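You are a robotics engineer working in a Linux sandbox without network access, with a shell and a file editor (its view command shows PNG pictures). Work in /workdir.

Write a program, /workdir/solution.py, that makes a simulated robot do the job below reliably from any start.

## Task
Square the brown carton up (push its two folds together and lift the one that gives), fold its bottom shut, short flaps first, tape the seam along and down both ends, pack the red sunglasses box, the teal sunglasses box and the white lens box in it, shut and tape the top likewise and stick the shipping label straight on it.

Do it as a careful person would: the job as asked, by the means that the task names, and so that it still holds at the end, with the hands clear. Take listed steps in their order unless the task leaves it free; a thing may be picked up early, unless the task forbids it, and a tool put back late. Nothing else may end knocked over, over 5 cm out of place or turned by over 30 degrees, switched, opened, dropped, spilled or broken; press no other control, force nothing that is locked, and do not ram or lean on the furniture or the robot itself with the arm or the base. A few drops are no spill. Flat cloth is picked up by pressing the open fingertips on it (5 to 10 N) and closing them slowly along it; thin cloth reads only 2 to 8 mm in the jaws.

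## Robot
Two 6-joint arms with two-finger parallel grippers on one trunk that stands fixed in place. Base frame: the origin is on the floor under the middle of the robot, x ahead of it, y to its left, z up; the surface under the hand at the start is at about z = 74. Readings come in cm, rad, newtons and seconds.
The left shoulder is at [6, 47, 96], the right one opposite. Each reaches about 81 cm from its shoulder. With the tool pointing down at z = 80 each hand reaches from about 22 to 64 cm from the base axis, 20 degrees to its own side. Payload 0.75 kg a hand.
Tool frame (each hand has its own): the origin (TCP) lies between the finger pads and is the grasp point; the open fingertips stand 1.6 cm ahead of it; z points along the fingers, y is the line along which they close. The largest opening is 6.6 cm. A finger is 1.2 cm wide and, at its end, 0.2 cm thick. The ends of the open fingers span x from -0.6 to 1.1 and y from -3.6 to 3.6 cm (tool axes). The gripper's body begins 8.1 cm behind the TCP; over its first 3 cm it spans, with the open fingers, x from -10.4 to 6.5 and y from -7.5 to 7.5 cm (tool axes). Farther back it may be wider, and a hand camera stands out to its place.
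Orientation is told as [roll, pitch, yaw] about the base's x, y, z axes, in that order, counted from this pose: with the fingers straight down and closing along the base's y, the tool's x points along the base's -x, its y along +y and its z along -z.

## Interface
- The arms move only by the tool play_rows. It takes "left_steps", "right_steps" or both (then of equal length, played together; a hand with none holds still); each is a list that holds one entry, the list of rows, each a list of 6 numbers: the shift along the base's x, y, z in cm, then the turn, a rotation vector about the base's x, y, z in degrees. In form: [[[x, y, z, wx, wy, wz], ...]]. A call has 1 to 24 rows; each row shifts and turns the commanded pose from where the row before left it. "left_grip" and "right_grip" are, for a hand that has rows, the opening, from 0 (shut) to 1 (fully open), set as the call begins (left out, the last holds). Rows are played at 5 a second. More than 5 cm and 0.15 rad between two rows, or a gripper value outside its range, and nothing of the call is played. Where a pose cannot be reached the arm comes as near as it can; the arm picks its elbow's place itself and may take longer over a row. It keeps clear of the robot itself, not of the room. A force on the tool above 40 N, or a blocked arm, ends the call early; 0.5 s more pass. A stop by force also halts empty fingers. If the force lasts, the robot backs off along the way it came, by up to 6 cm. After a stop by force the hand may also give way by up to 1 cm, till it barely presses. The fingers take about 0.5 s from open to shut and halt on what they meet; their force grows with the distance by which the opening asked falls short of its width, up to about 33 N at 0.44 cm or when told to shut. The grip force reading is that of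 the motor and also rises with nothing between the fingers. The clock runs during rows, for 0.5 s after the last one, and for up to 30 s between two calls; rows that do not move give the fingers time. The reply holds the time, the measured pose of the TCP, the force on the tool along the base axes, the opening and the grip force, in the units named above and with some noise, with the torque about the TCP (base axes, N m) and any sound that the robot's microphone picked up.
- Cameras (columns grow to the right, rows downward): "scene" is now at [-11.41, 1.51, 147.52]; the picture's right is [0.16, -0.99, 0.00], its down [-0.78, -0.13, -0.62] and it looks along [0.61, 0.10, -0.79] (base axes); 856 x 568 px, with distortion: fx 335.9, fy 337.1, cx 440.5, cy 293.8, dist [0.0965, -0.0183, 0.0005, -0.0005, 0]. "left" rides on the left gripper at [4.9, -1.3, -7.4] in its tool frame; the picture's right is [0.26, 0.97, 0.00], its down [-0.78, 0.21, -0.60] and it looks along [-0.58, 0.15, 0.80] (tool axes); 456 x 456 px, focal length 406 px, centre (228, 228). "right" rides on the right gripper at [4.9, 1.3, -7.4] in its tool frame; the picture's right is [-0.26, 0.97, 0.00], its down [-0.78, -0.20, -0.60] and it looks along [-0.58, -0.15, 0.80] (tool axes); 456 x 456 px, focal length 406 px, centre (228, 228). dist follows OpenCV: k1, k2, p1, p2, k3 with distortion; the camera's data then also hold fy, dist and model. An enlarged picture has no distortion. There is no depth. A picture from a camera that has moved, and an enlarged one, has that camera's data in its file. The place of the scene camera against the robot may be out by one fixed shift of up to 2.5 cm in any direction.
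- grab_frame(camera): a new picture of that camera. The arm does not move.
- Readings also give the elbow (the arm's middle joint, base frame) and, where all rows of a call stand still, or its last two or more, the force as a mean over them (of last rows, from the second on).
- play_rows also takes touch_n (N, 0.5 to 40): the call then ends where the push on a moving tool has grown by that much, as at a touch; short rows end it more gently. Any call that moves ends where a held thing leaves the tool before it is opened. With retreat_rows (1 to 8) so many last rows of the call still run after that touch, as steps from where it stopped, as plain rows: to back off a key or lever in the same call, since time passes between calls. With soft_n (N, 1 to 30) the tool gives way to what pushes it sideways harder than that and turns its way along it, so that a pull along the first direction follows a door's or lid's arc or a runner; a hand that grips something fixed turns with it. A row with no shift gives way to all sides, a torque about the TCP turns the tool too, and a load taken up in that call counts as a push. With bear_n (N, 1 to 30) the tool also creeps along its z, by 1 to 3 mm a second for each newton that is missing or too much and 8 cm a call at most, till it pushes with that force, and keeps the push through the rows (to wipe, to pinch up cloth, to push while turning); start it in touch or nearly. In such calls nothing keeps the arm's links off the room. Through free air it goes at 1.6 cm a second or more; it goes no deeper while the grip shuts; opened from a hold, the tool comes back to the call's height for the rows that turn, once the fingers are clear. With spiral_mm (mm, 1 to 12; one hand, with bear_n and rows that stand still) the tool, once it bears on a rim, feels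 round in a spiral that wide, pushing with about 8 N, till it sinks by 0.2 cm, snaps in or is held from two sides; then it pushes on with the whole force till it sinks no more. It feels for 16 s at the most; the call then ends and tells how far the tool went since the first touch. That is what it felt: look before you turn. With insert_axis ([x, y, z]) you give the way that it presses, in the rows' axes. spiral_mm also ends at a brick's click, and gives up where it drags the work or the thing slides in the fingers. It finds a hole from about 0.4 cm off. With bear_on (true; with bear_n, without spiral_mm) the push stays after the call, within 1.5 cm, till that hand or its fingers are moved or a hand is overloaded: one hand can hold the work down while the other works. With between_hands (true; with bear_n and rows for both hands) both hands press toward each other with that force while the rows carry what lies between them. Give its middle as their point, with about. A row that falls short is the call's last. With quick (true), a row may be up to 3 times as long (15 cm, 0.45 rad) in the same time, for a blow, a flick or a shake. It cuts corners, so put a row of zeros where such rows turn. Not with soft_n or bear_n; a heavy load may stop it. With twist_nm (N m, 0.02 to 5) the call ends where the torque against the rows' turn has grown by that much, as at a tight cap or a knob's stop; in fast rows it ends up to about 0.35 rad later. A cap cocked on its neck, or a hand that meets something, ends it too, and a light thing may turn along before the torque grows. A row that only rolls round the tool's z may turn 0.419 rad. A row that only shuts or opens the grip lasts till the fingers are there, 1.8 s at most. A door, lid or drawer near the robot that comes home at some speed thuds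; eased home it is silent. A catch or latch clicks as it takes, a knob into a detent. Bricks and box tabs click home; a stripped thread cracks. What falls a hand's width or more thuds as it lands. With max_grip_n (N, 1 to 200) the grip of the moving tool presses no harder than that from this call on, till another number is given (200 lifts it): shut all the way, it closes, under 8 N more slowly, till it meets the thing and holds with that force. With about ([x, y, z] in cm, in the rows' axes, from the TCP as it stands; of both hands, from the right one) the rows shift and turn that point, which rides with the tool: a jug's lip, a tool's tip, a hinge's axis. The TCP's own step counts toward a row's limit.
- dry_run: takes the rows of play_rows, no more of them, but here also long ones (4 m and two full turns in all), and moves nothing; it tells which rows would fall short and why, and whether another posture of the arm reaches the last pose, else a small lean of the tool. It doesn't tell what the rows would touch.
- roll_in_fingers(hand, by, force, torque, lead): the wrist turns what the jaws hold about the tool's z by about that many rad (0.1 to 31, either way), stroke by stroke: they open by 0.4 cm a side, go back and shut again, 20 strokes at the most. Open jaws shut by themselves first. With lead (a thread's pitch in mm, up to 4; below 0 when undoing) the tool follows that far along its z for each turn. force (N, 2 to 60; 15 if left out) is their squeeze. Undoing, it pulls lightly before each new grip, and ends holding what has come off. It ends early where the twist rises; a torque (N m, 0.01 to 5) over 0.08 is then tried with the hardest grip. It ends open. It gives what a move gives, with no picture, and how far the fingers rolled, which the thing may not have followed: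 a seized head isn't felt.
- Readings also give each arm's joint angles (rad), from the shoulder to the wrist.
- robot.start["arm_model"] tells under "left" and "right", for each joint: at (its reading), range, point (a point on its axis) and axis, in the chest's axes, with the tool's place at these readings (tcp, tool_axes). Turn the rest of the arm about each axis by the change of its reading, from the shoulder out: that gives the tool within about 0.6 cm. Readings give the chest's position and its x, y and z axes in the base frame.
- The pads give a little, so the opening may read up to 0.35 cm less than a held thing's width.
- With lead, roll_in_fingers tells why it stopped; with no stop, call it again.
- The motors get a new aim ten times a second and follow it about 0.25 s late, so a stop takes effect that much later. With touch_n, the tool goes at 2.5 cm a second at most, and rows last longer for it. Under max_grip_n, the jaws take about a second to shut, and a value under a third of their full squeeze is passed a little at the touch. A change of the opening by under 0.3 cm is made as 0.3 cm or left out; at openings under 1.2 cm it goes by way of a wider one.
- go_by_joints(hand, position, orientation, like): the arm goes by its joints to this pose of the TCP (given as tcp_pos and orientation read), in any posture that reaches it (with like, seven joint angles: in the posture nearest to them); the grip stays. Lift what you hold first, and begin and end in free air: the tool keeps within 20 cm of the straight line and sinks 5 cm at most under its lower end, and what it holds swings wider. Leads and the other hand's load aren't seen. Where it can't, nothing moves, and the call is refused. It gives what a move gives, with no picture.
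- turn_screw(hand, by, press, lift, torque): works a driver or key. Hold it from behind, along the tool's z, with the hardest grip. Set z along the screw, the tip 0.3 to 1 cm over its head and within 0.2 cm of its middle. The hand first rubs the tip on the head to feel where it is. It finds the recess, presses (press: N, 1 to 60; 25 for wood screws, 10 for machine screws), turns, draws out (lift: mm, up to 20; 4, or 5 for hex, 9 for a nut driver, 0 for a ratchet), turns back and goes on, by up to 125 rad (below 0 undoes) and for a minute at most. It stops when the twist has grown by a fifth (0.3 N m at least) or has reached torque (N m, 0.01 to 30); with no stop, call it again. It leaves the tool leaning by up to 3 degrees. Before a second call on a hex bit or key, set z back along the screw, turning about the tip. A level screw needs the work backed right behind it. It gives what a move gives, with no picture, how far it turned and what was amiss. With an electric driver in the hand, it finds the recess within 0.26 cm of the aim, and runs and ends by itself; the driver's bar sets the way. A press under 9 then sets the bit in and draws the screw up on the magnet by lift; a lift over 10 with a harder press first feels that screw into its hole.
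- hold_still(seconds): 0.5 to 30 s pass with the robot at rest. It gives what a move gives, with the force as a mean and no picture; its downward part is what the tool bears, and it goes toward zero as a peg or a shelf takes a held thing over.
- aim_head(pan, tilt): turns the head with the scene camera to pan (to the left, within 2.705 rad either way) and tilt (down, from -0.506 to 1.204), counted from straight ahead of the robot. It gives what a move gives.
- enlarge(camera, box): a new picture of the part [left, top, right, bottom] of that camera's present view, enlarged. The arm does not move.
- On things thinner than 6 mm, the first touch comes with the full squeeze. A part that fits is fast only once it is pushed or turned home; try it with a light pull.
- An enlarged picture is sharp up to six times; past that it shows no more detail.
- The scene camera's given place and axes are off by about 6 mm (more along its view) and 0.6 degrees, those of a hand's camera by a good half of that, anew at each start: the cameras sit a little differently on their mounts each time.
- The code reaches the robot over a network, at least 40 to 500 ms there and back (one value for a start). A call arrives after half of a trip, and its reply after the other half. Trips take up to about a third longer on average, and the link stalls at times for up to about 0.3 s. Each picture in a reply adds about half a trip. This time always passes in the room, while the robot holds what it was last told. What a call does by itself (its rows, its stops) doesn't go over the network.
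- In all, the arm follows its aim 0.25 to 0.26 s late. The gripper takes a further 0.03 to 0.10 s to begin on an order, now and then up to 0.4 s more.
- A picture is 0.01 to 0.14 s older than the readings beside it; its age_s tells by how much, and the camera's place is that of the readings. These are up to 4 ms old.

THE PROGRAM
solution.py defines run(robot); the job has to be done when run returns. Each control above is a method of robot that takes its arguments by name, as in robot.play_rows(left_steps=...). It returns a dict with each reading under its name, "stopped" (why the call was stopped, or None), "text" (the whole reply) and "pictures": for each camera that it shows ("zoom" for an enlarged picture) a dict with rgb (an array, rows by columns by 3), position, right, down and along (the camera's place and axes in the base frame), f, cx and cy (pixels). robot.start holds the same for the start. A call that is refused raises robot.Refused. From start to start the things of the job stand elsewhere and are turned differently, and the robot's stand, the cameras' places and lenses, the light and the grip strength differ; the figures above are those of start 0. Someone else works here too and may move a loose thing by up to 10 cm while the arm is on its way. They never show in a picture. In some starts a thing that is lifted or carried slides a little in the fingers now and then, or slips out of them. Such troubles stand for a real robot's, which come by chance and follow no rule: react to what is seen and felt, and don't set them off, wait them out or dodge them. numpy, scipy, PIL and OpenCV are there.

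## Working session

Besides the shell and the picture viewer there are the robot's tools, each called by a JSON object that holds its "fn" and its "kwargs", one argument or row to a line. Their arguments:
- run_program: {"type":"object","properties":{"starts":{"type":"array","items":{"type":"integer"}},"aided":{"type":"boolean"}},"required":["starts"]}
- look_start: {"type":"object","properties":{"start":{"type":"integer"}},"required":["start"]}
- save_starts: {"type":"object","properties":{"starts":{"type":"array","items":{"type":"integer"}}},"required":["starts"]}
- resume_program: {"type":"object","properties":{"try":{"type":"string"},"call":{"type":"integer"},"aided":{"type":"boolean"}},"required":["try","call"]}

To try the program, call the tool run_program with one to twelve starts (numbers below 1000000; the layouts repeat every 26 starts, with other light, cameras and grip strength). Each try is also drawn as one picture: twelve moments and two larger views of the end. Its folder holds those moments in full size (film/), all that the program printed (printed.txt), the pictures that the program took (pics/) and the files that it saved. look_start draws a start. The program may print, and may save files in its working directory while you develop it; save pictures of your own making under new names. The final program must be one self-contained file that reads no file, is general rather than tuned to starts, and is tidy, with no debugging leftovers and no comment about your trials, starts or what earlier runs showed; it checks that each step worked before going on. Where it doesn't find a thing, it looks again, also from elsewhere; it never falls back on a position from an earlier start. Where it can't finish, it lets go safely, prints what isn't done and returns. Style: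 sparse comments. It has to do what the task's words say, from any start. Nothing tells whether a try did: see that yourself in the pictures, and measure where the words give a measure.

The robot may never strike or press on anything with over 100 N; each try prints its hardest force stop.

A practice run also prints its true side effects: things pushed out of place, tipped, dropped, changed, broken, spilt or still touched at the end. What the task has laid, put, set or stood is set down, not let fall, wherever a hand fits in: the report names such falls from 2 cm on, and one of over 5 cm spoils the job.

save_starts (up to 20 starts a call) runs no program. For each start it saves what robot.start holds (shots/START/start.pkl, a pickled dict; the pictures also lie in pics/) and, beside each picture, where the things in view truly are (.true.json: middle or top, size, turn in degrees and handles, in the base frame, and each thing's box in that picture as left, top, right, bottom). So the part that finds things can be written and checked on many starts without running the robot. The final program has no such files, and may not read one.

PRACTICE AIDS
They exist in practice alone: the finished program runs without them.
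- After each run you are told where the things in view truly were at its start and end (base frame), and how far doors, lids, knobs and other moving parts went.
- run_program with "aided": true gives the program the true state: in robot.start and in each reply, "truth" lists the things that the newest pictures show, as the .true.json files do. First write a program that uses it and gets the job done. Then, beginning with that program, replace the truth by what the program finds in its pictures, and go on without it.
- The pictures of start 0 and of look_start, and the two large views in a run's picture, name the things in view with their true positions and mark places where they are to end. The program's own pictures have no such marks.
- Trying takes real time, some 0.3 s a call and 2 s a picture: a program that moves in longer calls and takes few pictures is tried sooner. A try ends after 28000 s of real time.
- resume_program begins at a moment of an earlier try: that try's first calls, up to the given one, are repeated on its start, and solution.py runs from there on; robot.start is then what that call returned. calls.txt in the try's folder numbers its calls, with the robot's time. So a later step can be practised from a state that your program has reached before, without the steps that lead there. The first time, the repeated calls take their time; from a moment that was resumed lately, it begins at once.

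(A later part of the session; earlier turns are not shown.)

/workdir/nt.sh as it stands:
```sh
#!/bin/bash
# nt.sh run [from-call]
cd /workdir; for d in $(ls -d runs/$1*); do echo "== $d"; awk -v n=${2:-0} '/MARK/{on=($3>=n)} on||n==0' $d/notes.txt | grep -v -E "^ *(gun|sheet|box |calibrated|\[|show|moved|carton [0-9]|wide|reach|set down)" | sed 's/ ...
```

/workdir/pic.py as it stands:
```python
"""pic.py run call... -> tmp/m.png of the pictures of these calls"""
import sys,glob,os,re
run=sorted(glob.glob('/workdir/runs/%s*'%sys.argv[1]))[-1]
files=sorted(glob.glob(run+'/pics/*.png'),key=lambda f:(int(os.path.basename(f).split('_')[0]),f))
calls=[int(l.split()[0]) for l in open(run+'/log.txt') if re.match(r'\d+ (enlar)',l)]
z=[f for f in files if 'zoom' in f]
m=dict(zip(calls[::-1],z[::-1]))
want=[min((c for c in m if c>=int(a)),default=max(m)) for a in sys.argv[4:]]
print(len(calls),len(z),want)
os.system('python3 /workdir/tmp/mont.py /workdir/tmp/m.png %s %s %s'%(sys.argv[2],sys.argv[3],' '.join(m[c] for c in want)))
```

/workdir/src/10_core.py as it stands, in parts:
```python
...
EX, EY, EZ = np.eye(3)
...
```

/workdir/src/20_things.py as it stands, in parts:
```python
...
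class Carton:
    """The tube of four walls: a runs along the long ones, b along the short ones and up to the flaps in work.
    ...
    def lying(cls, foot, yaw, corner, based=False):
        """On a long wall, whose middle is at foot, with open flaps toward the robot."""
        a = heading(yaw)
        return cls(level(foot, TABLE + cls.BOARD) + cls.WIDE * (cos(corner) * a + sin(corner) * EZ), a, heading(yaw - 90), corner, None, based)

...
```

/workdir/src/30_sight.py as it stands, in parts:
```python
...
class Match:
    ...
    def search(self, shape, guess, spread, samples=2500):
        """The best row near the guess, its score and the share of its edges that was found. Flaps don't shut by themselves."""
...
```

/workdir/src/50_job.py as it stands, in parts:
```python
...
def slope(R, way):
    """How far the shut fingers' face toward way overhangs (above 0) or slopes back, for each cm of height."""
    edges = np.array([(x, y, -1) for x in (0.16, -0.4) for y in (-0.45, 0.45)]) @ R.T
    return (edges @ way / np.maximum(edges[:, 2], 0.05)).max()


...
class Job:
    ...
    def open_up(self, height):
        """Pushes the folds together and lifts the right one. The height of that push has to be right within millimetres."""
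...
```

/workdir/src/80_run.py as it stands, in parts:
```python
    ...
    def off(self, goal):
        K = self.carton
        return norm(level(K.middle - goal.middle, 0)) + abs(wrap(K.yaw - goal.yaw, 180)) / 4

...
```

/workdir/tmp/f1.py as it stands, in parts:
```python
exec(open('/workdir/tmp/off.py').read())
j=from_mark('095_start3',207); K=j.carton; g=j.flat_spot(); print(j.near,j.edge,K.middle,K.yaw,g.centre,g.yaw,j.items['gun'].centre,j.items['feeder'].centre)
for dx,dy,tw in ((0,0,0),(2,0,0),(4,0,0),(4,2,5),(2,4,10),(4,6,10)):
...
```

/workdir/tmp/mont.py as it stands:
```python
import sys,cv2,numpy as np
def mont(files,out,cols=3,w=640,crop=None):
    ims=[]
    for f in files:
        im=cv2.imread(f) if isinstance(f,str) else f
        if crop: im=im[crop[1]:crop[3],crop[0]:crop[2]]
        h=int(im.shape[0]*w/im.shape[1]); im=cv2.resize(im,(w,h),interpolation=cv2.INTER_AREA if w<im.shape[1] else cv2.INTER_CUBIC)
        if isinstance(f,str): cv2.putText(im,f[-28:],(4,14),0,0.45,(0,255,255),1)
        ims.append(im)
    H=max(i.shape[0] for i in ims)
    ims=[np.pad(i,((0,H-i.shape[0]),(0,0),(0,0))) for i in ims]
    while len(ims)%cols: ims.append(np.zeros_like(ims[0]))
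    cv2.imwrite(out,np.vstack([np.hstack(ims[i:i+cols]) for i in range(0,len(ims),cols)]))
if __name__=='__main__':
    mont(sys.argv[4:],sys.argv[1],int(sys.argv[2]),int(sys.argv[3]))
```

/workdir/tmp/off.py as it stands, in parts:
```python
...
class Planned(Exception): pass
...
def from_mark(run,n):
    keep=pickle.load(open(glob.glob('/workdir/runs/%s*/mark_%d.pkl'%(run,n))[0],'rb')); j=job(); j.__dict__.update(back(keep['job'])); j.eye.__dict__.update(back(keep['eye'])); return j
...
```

```bash
cd /workdir
cat > tmp/o1.py <<'E'
exec(open('/workdir/tmp/off.py').read())
import re
for run in ('096_start2','096_start3','095_start3','096_start4','096_start5','095_start5','096_start6','096_start7'):
    L=open('runs/%s/notes.txt'%run).read().split('MARK ')
    seg=[s for s in L if s.startswith('stand')][0]; n=int(seg.split()[1])
    j=from_mark(run,n); v=np.array(re.search(r'LOOK \d+ lies \[([^\]]*)',seg).group(1).split(),float); j.carton=K=Carton.lying(v,v[2],2)
    got=[]; P=j.plan
    def plan(*a,**k): got.append(P(*a,**k)); raise Planned()
    j.plan=plan
    try: j.open_up(0.33)
    except Planned: pass
    R=got[0][1][1]; c=np.array([(x,y,0) for x in (-.55,.55) for y in (-.125,.125)])@R.T; c[:,2]-=c[:,2].min(); lead=c[np.argmax(c@K.a)]
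    print(run,v[:3],'slope %.2f lead h %.2f'%(slope(R,K.a),lead[2]),'z',(R[:,2]@np.c_[K.a,K.up,EZ]).round(2),'x',(R[:,0]@np.c_[K.a,K.up,EZ]).round(2),' '.join(re.sub(r'\[.*','',l.strip()).replace('push','P').replace('lift','L') for l in seg.split('\n') if 'push' in l or 'lift' in l))
E
python3 tmp/o1.py; python3 pic.py 096_start5 3 520 194 245 296
```

```text
096_start2 [  54.2  -14.2 -101.2] slope -0.05 lead h 0.79 z [ 0.6 -0.5 -0.7] x [-0.5  0.5 -0.7] P 0.31 1.48 L 1.22 41.2 -0.14  P 0.18 1.44 P 0.57 1.38 L 1.12 41.1 -0.21  P 0.42 1.25 P 0.7 1.26 L 0.06 40.8 -1.97 
096_start3 [  49.5  -13.2 -100.1] slope -0.14 lead h 0.69 z [ 0.6 -0.2 -0.8] x [-0.7  0.3 -0.6] P 0.21 1.32 L 1.03 41.0 -0.19  P 0.53 1.3 L 1.14 40.9 -0.07  P 0.64 1.26 L 1.08 40.8 -0.11  P 0.67 1.28 L 0.07 40.8 -1.82 
095_start3 [ 47.1 -18.  -91.5] slope -0.12 lead h 0.16 z [ 0.6 -0.2 -0.8] x [-0.3 -0.9 -0. ] P 0.02 1.79 P 0.36 1.78 L 0.67 41.2 -1.12 
096_start4 [  50.3  -12.8 -101.2] slope -0.18 lead h 0.13 z [ 0.6 -0.5 -0.7] x [ 0.1  0.9 -0.5] 
096_start5 [ 50.8  -6.5 -89.8] slope -0.02 lead h 0.51 z [ 0.5 -0.  -0.8] x [-0.6 -0.7 -0.4] P 0.06 1.59 P 0.07 1.62 P 0.32 1.56 L 1.0 41.1 -0.61  P 0.31 1.64 L 0.8 41.1 -0.89 
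095_start5 [ 50.8  -5.7 -89.6] slope -0.02 lead h 0.51 z [ 0.5 -0.  -0.8] x [-0.6 -0.7 -0.4] P 0.08 1.97 P 0.36 1.99 L 0.87 41.2 -1.09 
096_start6 [  49.7    1.9 -100.1] slope -0.18 lead h 0.13 z [ 0.6 -0.5 -0.7] x [ 0.1  0.9 -0.5] P 1.09 0.27 P 0.34 1.52 L 0.5 41.3 -1.08 
096_start7 [  52.7   -3.4 -102.5] slope -0.18 lead h 0.13 z [ 0.6 -0.5 -0.7] x [ 0.1  0.9 -0.5] P 1.17 0.36 P 0.15 1.17 P 0.72 0.71 P 0.7 0.76 P 0.01 1.07 P -0.01 1.13
63 63 [196, 246, 297]
```

View /workdir/tmp/m.png

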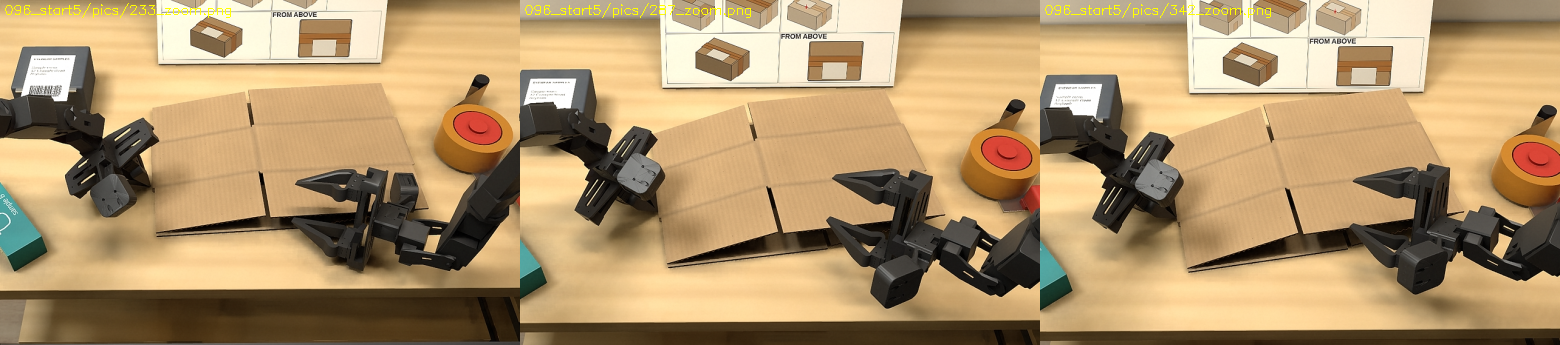

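```bash
cd /workdir && for s in 4 6 7; do W=100 ./nt.sh 096_start$s 100 | sed 's/| truth.*//' | grep -v "plan left\|park\|gap " | awk '/push/{on=1} on' | head -24 | tr '\n' ';' | cut -c1-900; echo; done; awk '$1>=186 && $1<=198' runs/096_start5/log.txt | cut -c1-130; awk '$1>=245 && $1<=249' runs/096_start5/log.txt | cut -c1-170
```

```text
 push 0.4 1.35; lift 0.49 41.4 -0.9 [1.4 -6 -0.8]; plan right 1.16 (28, 60, -1, -5, array([38 , -5 , 87.6]), -62.0); pinch [0.29];@306 LOOK 312 z88 [39 -5.7 -60.6 35.4 3.3 1.2 4.8 -3.1] ;@312 LOOK 315 z88 [39 -5.9 -60.1 33.6 0.5 1.8 4.2 -5] ; pair 1.89 [(16, -10, -1), (0, 0, 1)]; pinch [0.26, 0.26];@332 LOOK 336 z88 [38.1 -16 -39.6 84.8 -0.6 -6.5 0.4 -7.9] ; pair 2.0 [(16, -30, 1), (0, 0, 1)]; pinch [0.26, 0.26];@350 LOOK 355 z88 [37.6 -15.1 -35.4 84.1 -2.9 -5.6 0.8 -7.4] ; pair 2.0 [(8, -40, 1), (0, 0, 1)]; pinch [0.26, 0.32];@370 LOOK 375 z88 [38 -15.5 -35.7 89.9 -0.5 -5.8 -1 -6.4] ; pair 0.67 [(30, -10, 1), (20, 10, -1)];@385 LOOK 389 z88 [37.5 -15.2 -37.3 87.5 50.1 43.4 0 -9.7] ; pair 1.54 [(24, -10, 135, 0), (17, 0, 315, 0)];@400 LOOK 404 z88 [37 -14.9 -37.6 87.8 73.2 82.3 0.9 -8.7] ; left -1 0.08 2.0 (70, 9, 1, 1.0); left 1 2.0 1.93 (60, 9, 1, 0.6); right -1 -7.71 -1.83 (70, 9, -1,

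 push 1.09 0.27; push 0.34 1.52; lift 0.5 41.3 -1.08 [0.9 -4.3 -1.1]; plan right 0.98 (12, 60, -1, -5, array([38 , -5 , 87.6]), -62.0); pinch [0.28];@285 LOOK 291 z88 [38.5 -5.2 -60.9 41.3 -0.7 2.7 0.9 -1] ;@291 LOOK 294 z88 [38.6 -5.3 -61.2 42 0.4 2.9 3.2 -0.6] ; pair 1.89 [(16, -10, 1), (0, 0, 1)]; pinch [0.25, 0.25];@311 LOOK 315 z88 [38 -14.9 -38.2 86.7 1.8 -4.6 1.2 -0.8] ; pair 0.76 [(30, 0, 1), (20, 0, 1)];@325 LOOK 329 z88 [37.6 -14.8 -38.3 88.1 51.1 51 1.3 -4.5] ; pair 1.35 [(24, 0, 135, 0), (17, 0, 315, 0)];@340 LOOK 344 z88 [37 -14.4 -39.2 88.2 71 82.7 2 -4.8] ; left -1 -0.26 2.0 (70, 9, 1, 1.0); left 1 2.0 2.0 (60, 9, 1, 0.6); right -1 -7.49 -1.71 (70, 9, -1, 0.7); right 1 -13.4 -5.56 (50, 7, -1, 0.4); pinch [0.25];@364 LOOK 369 z88 [36.7 -14.5 -40.1 87.5 81.5 90.2 -0.2 41.5] ; left -1 2.0 2.0 (70, 9, 1, 1.0); right -1 2.0 -1.01 (70, 7, -1, 0.3); pinch [0.25];@386 LOOK 391 z88

 push 1.17 0.36; push 0.15 1.17; push 0.72 0.71; push 0.7 0.76; push 0.01 1.07; push -0.01 1.13;@226 LOOK 231 lies [54 -1.7 -98.7 2 0 0 0 0] ; push 1.03 0.42; push 0.76 0.71; push 0.73 0.8; push 0.75 0.91; push 0.71 0.95; push 0.72 0.88;@259 LOOK 264 lies [54.7 -4.7 -100.1 2 0 0 0 0] ; push 1.12 0.18; push 0.16 1.87; push 0.77 0.65; push 0.74 0.61; push 0.75 0.6; push 0.72 0.63;@294 LOOK 300 lies [56 -8.3 -100.2 2 0 0 0 0] ; push 0.91 1.14; push 0.35 1.16; lift 0.44 41.4 -0.8 [0.5 -5.3 -1.8];

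186 play_  R d[ -0.3 -11.7  -9.2] tip[ 49.8 -32.2  82. ] F[  0. -16.   8.] g0.0 
187 play_  R d[-0.2 -6.3  7.5] tip[ 47.9 -36.5  87. ] F[-1. -0. -2.] g0.0 
188 enlar {'camera': 'scene'} 
189 play_ {'right_grip': 1.0} R d[ 0. -0.  0.] tip[ 47.9 -36.6  87.3] F[ 0.  0. -2.] g6.5 
190 play_  R d[-11.1  19.8  -1.1] tip[ 38.6 -16.   89.3] F[0. 1. 2.] g6.5 
191 go_by {'hand': 'right'} R d[0 0 0] tip[ 38.3 -16.   88.5] F[1. 1. 1.] g6.5 
192 enlar {'camera': 'scene'} 
193 play_  R d[ 0.1 -0.  -7.1] tip[ 37.9 -16.2  81.1] F[-1. -3.  7.] g6.5 
194 play_  R d[0.2 0.2 0.3] tip[ 37.9 -16.1  81.1] F[-4. -6. 11.] g6.5 
195 play_  R d[4.6 0.1 0.1] tip[ 42.3 -15.8  81.2] F[-3. -1.  2.] g6.5 
196 enlar {'camera': 'scene'} 
197 play_ {'right_grip': 0.0, 'max_grip_n': 200} R d[0.1 0.  1.2] tip[ 42.5 -15.8  81.4] F[ 0.  0. -2.] g0.0 
198 play_  R d[0. 0. 0.] tip[ 42.6 -15.8  81.4] F[ 1.  0. -4.] g0.0 
245 play_  R d[ -5.2  -3.  -11.9] tip[ 41.8 -18.4  86.7] F[ 1. -0.  2.] g6.6 
246 enlar {'camera': 'scene'} 
247 play_  R d[ 0.  0. -7.] tip[ 41.3 -18.7  79.6] F[-8. -7. 17.] g6.6 
248 play_  R d[ 0.4  0.2 -0.1] tip[ 41.6 -18.5  79.6] F[-14. -12.  28.] g6.6 
249 play_  R d[4.6 0.5 0.1] tip[ 42.5 -18.1  79.6] F[-0.  0.  1.] g6.6 STOP stopped in row 3 (right hand): the force on the tool passed its limit at 40 N (the readings ar
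```

```bash
cd /workdir
grep -A3 "MARK turn_over" runs/096_start6/notes.txt | grep -v "^--" | cut -c1-120 | head -4; grep "moved?" runs/096_start6/notes.txt | tail -5; echo; awk '/MARK tape/{on=1} on' runs/096_start7/notes.txt | grep -v "gun \[\|reach\|plan\|^   carton" | sed 's/| truth.*//; s/  */ /g' | cut -c1-110 | tr '\n' ';' | cut -c1-1900; echo; echo; awk '/MARK tape/{on=1} on' runs/096_start4/notes.txt | grep -v "gun \[\|reach\|plan\|^   carton\|held\|show" | sed 's/| truth.*//; s/  */ /g' | cut -c1-100 | tr '\n' ';' | cut -c1-1500; grep -B3 "STOP.*\(blocked\|limit\)" runs/096_start[47]/log.txt | cut -c17-150
```

```text
   MARK turn_over 680 t=1292
   carton 84 0.45
   wide [(80, 0.44), (79, 0.43), (80, 0.54), (87, 0.53)]
   LOOK 684 z88 [ 36.3 -14.5 -43.5  87.4  90.   90.   90.   90. ] | truth None None {}
   moved? brown [ 0.2  -0.4   0.49] 66 64
   moved? brown [ 0.08 -0.81 -0.09] 74 73
   moved? brown [ 1.82  1.41 -1.06] 50 38
   moved? brown [ 1.7  1.5 -0.4] 50 38
   moved? brown [-1.5  -1.77  0.71] 50 38

 MARK tape 465 t=1069; LOOK 468 z88 [ 36.4 -13.1 -38.6 88.6 84.3 89.1 52.2 51.4] ; tape [0 0 0 0 0 0 0 0 0 0 0 0 0 0]; gap gun 2.21; moved? brown [ 0.01 -0.35 -0.12] 107 110; held [-0.59 -0.41 0.12 -2.46] 0.7330091348868865; held [-0.42 -0.59 0.18 -2.88] 0.7253049790319049; held [ 0.03 -0.72 3.52 7.85] 0.43394804515986246; held [-0.7 -0.7 0.27 -1.63] 0.7443826023622931; held [ 0.53 -1.09 1.55 0.96] 0.4476488298047701; held [ 1.82 -1.17 1.17 3.36] 0.4290397415396475; TROUBLE 525 stopped in row 10 (right hand): the arm was blocked; the commanded pose is now the measured one; MARK tape 543 t=1221; LOOK 546 z88 [ 33.1 -8.8 -35.5 88.6 90. 90. 90. 90. ] ; tape [1 1 1 1 0 0 0 0 0 0 0 0 0 0]; gap gun 2.18; moved? brown [ 0.23 -0.17 1.43] 65 65; held [-0.73 -0.49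 1.37 -0.05] 0.6837055323709123; held [-0.52 -0.55 0.86 -1.27] 0.7069433530372737; held [-0.02 -0.52 3.89 9. ] 0.4378831389373769; held [-0.74 -0.55 1.33 -0.51] 0.7603640681409387; held [ 0.74 -0.75 2.9 5.15] 0.3847827995586108; held [-0.84 -0.43 1.18 0.03] 0.696245720390297; held [-0.76 -0.55 1.16 -0.26] 0.6865844418290113; held [-1.23 -0.64 2.43 1.56] 0.5740708477852505; TROUBLE 604 the roller has left the top; MARK tape 620 t=1369; LOOK 623 z88 [ 32.6 -4.7 -21.4 88.6 90. 90. 90. 90. ] ; tape [1 1 1 1 0 0 0 0 0 0 0 0 0 0]; pair 2.0 [(0, 0, 1), (-45, 0, 1)]; moved? brown [ 0.47 -0.19 0.47] 70 64; show clasp 0 640; show clasp 1 642; show clasp 2 644; show clasp 3 646; MARK tape 647 t=1407; LOOK 650 z88 [ 38.5 -16.3 -34.1 88.6 90. 90. 90. 90. ] ; tape [1 1 1 1 0 0 0 0 0 0 0 0 0 0]; gap gun 2.18; moved? brown [-0.02 -0.02 0.47] 83 83; held [-0.58 -0.62 -1.47 -3.02] 0.7242065895602835; held [-0.26 -0.85 -0.67 -2.6 ] 0.6569965904274895; held [-0.44 -0.82 -0.73 -1.68] 0.6544026958093508; held [ 0.9 -1.24 0.57 0.5 ] 0.4757604741314637; TROUBLE 697 the roller has left the top;


 MARK tape 462 t=942; LOOK 465 z88 [ 36.3 -13.6 -43.7 88.7 84.6 83.7 51.2 53.7] ; tape [0 0 0 0 0 0 0 0 0 0 0 0 0 0]; gap gun 2.24; moved? brown [-0.07 -0.49 1.35] 112 114; moved? brown [-0.42 -0.48 -0.69] 109 105; MARK tape 592 t=1145; wide [(72, 0.4), (75, 0.41), (66, 0.52), (80, 0.47)]; TROUBLE 596 the carton isn't to be seen; MARK tape 607 t=1179; wide [(75, 0.42), (76, 0.42), (66, 0.52), (67, 0.44)]; LOOK 611 z88 [ 35.4 -13. -42.6 88.7 90. 90. 90. 90. ] ; tape [1 1 1 1 1 1 1 1 1 1 1 1 1 1 1 1]; MARK turn_over 614 t=1189; wide [(73, 0.41), (73, 0.41), (81, 0.56), (89, 0.53)]; LOOK 618 z88 [ 35.5 -13. -42.5 88.7 90. 90. 90. 90. ] ; pair 1.43 [(-60, 60, 1), (-60, 30, 1)]; moved? brown [-1.71 -1.76 -0.04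] 53 43; MARK turn_over 647 t=1241; LOOK 650 lies [ 44.7 -11.1 -42.8 90. 0. 0. 0. 0. ] ; moved? brown [ 0.01 0.09 -0.71] 121 122; pinch [0.61]; MARK turn_over 664 t=1276; LOOK 669 z79 [ 32.6 -1.3 -65.6 90. 0.2 0.5 0.5 -1.9] ; MARK fill 669 t=1283; LOOK 672 z79 [ 32.4 -1.2 -65.8 90. 1.1 0.4 2.1 -4.6] ;
log.txt-251 play_ {'left_grip': 0.0} L d[ 0.  0. -0.] tip[ 28.   51.1 105.5] F[ 0. -0.  0.] g0.0 
log.txt-252 play_  L d[ 22.9 -48.9 -25.1] tip[51.1  1.9 80. ] F[-3.  2.  2.] g0.0 
log.txt-253 enlar {'camera': 'scene'} 
log.txt:254 play_  L d[-0.   0.3 -6.2] tip[52.   0.8 79.1] F[-1. -0.  2.] g0.3 R d[-0.2  0.1 -6.5] tip[ 41.1 -42.9  76. ] F[ 2.  0. -2

log.txt-522 enlar {'camera': 'scene'} 
log.txt-523 play_  R d[-4.2  4.1 -0.8] tip[ 46.7 -17.5 110.4] F[10. -4. -3.] g2.3 
log.txt-524 enlar {'camera': 'scene'} 
log.txt:525 play_  R d[-4.6  4.2 -1.3] tip[ 44.2 -15.  109.1] F[ 2. -3. -0.] g2.6 STOP stopped in row 10 (right hand): the arm was blo
```

```bash
cd /workdir; awk '$1>=492 && $1<=525 && /play_/' runs/096_start7/log.txt | cut -c1-4,14-80 | paste - - | tr -s ' '; python3 pic.py 096_start7 4 390 516 520 522 524
```

```text
492 d[ -0.2 0.3 -10. ] tip[ 55.7 -26.1 103.2] F[ 4. -0. -2.] g2.2 	493 d[-0.2 0.7 0.9] tip[ 55.3 -25.4 103.4] F[-2. -1. -6.] g2.2 
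494 d[0.3 0.2 0.6] tip[ 55.5 -25.2 104.6] F[-3. -1. -6.] g2.2 	495 d[-0.3 0.4 -0. ] tip[ 55.3 -24.8 104.6] F[ 0. 0. -4.] g2.2 
496 d[-0.4 0.3 -0. ] tip[ 55.2 -24.4 104.3] F[ 5. 1. -4.] g2.2 	497 d[-0.5 0.2 -0. ] tip[ 54.7 -24.2 103.9] F[ 6. 1. -3.] g2.2 
498 d[-0.4 0.3 -0. ] tip[ 54.4 -23.8 103.9] F[ 6. 2. -4.] g2.2 	499 d[-0.4 0.3 -0. ] tip[ 54. -23.6 103.9] F[ 6. 0. -3.] g2.2 
500 d[-0.4 0.3 -0. ] tip[ 53.7 -23.4 104. ] F[ 5. 0. -3.] g2.2 	501 d[-0.4 0.3 -0. ] tip[ 53.5 -23.3 104. ] F[ 6. -1. -3.] g2.2 
502 d[-0.4 0.4 -0. ] tip[ 53.2 -23.1 104.1] F[ 8. -1. -3.] g2.2 	503 d[-0.4 0.4 -0. ] tip[ 53. -23. 104.1] F[ 8. -2. -2.] g2.2 
504 d[-0.3 0.4 -0. ] tip[ 52.7 -22.8 104.2] F[ 8. -1. -3.] g2.2 	505 d[-0.3 0.4 -0. ] tip[ 52.4 -22.4 104.2] F[ 8. -2. -2.] g2.2 
506 d[-0.4 0.4 -0. ] tip[ 52.1 -22.1 104.1] F[ 9. -2. -3.] g2.2 	507 d[-0.4 0.3 -0. ] tip[ 51.8 -21.9 104.2] F[ 9. -3. -4.] g2.3 
508 d[-0. 0. 1.5] tip[ 51.6 -21.8 105.1] F[ 4. -3. -7.] g2.3 	509 d[0.1 0. 1.5] tip[ 51.7 -21.7 106.7] F[ 3. -4. -7.] g2.3 
510 d[ 0.1 -0. 1.5] tip[ 51.7 -21.6 108.6] F[ 2. -4. -6.] g2.3 	511 d[ 0. -0.1 1.1] tip[ 51.7 -21.6 109.9] F[ 1. -3. -7.] g2.3 
512 d[-0. -0.2 0.6] tip[ 51.7 -21.7 110.5] F[ 1. -3. -6.] g2.3 	513 d[ 0. -0.1 0.7] tip[ 51.6 -21.7 111.4] F[ 0. -2. -5.] g2.3 
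514 d[ 0.1 -0.2 0.8] tip[ 51.2 -21.5 112.3] F[-2. -1. -6.] g2.2 	515 d[-5. 3.8 1. ] tip[ 46.9 -17.5 112.9] F[ 4. 3. -2.] g2.2 
517 d[ 0.5 -0.4 -2.2] tip[ 46.8 -17.8 112.6] F[3. 3. 7.] g2.2 	519 d[-2.5 1.4 -0.3] tip[ 44.5 -16.9 112.3] F[ 1. -0. -0.] g2.2 
521 d[ 4.7 -3.3 0. ] tip[ 48.8 -20.1 111.9] F[-1. -1. -4.] g2.2 	523 d[-4.2 4.1 -0.8] tip[ 46.7 -17.5 110.4] F[10. -4. -3.] g2.3 
525 d[-4.6 4.2 -1.3] tip[ 44.2 -15. 109.1] F[ 2. -3. -0.] g2.6 STOP s	
131 131 [516, 520, 522, 524]
```

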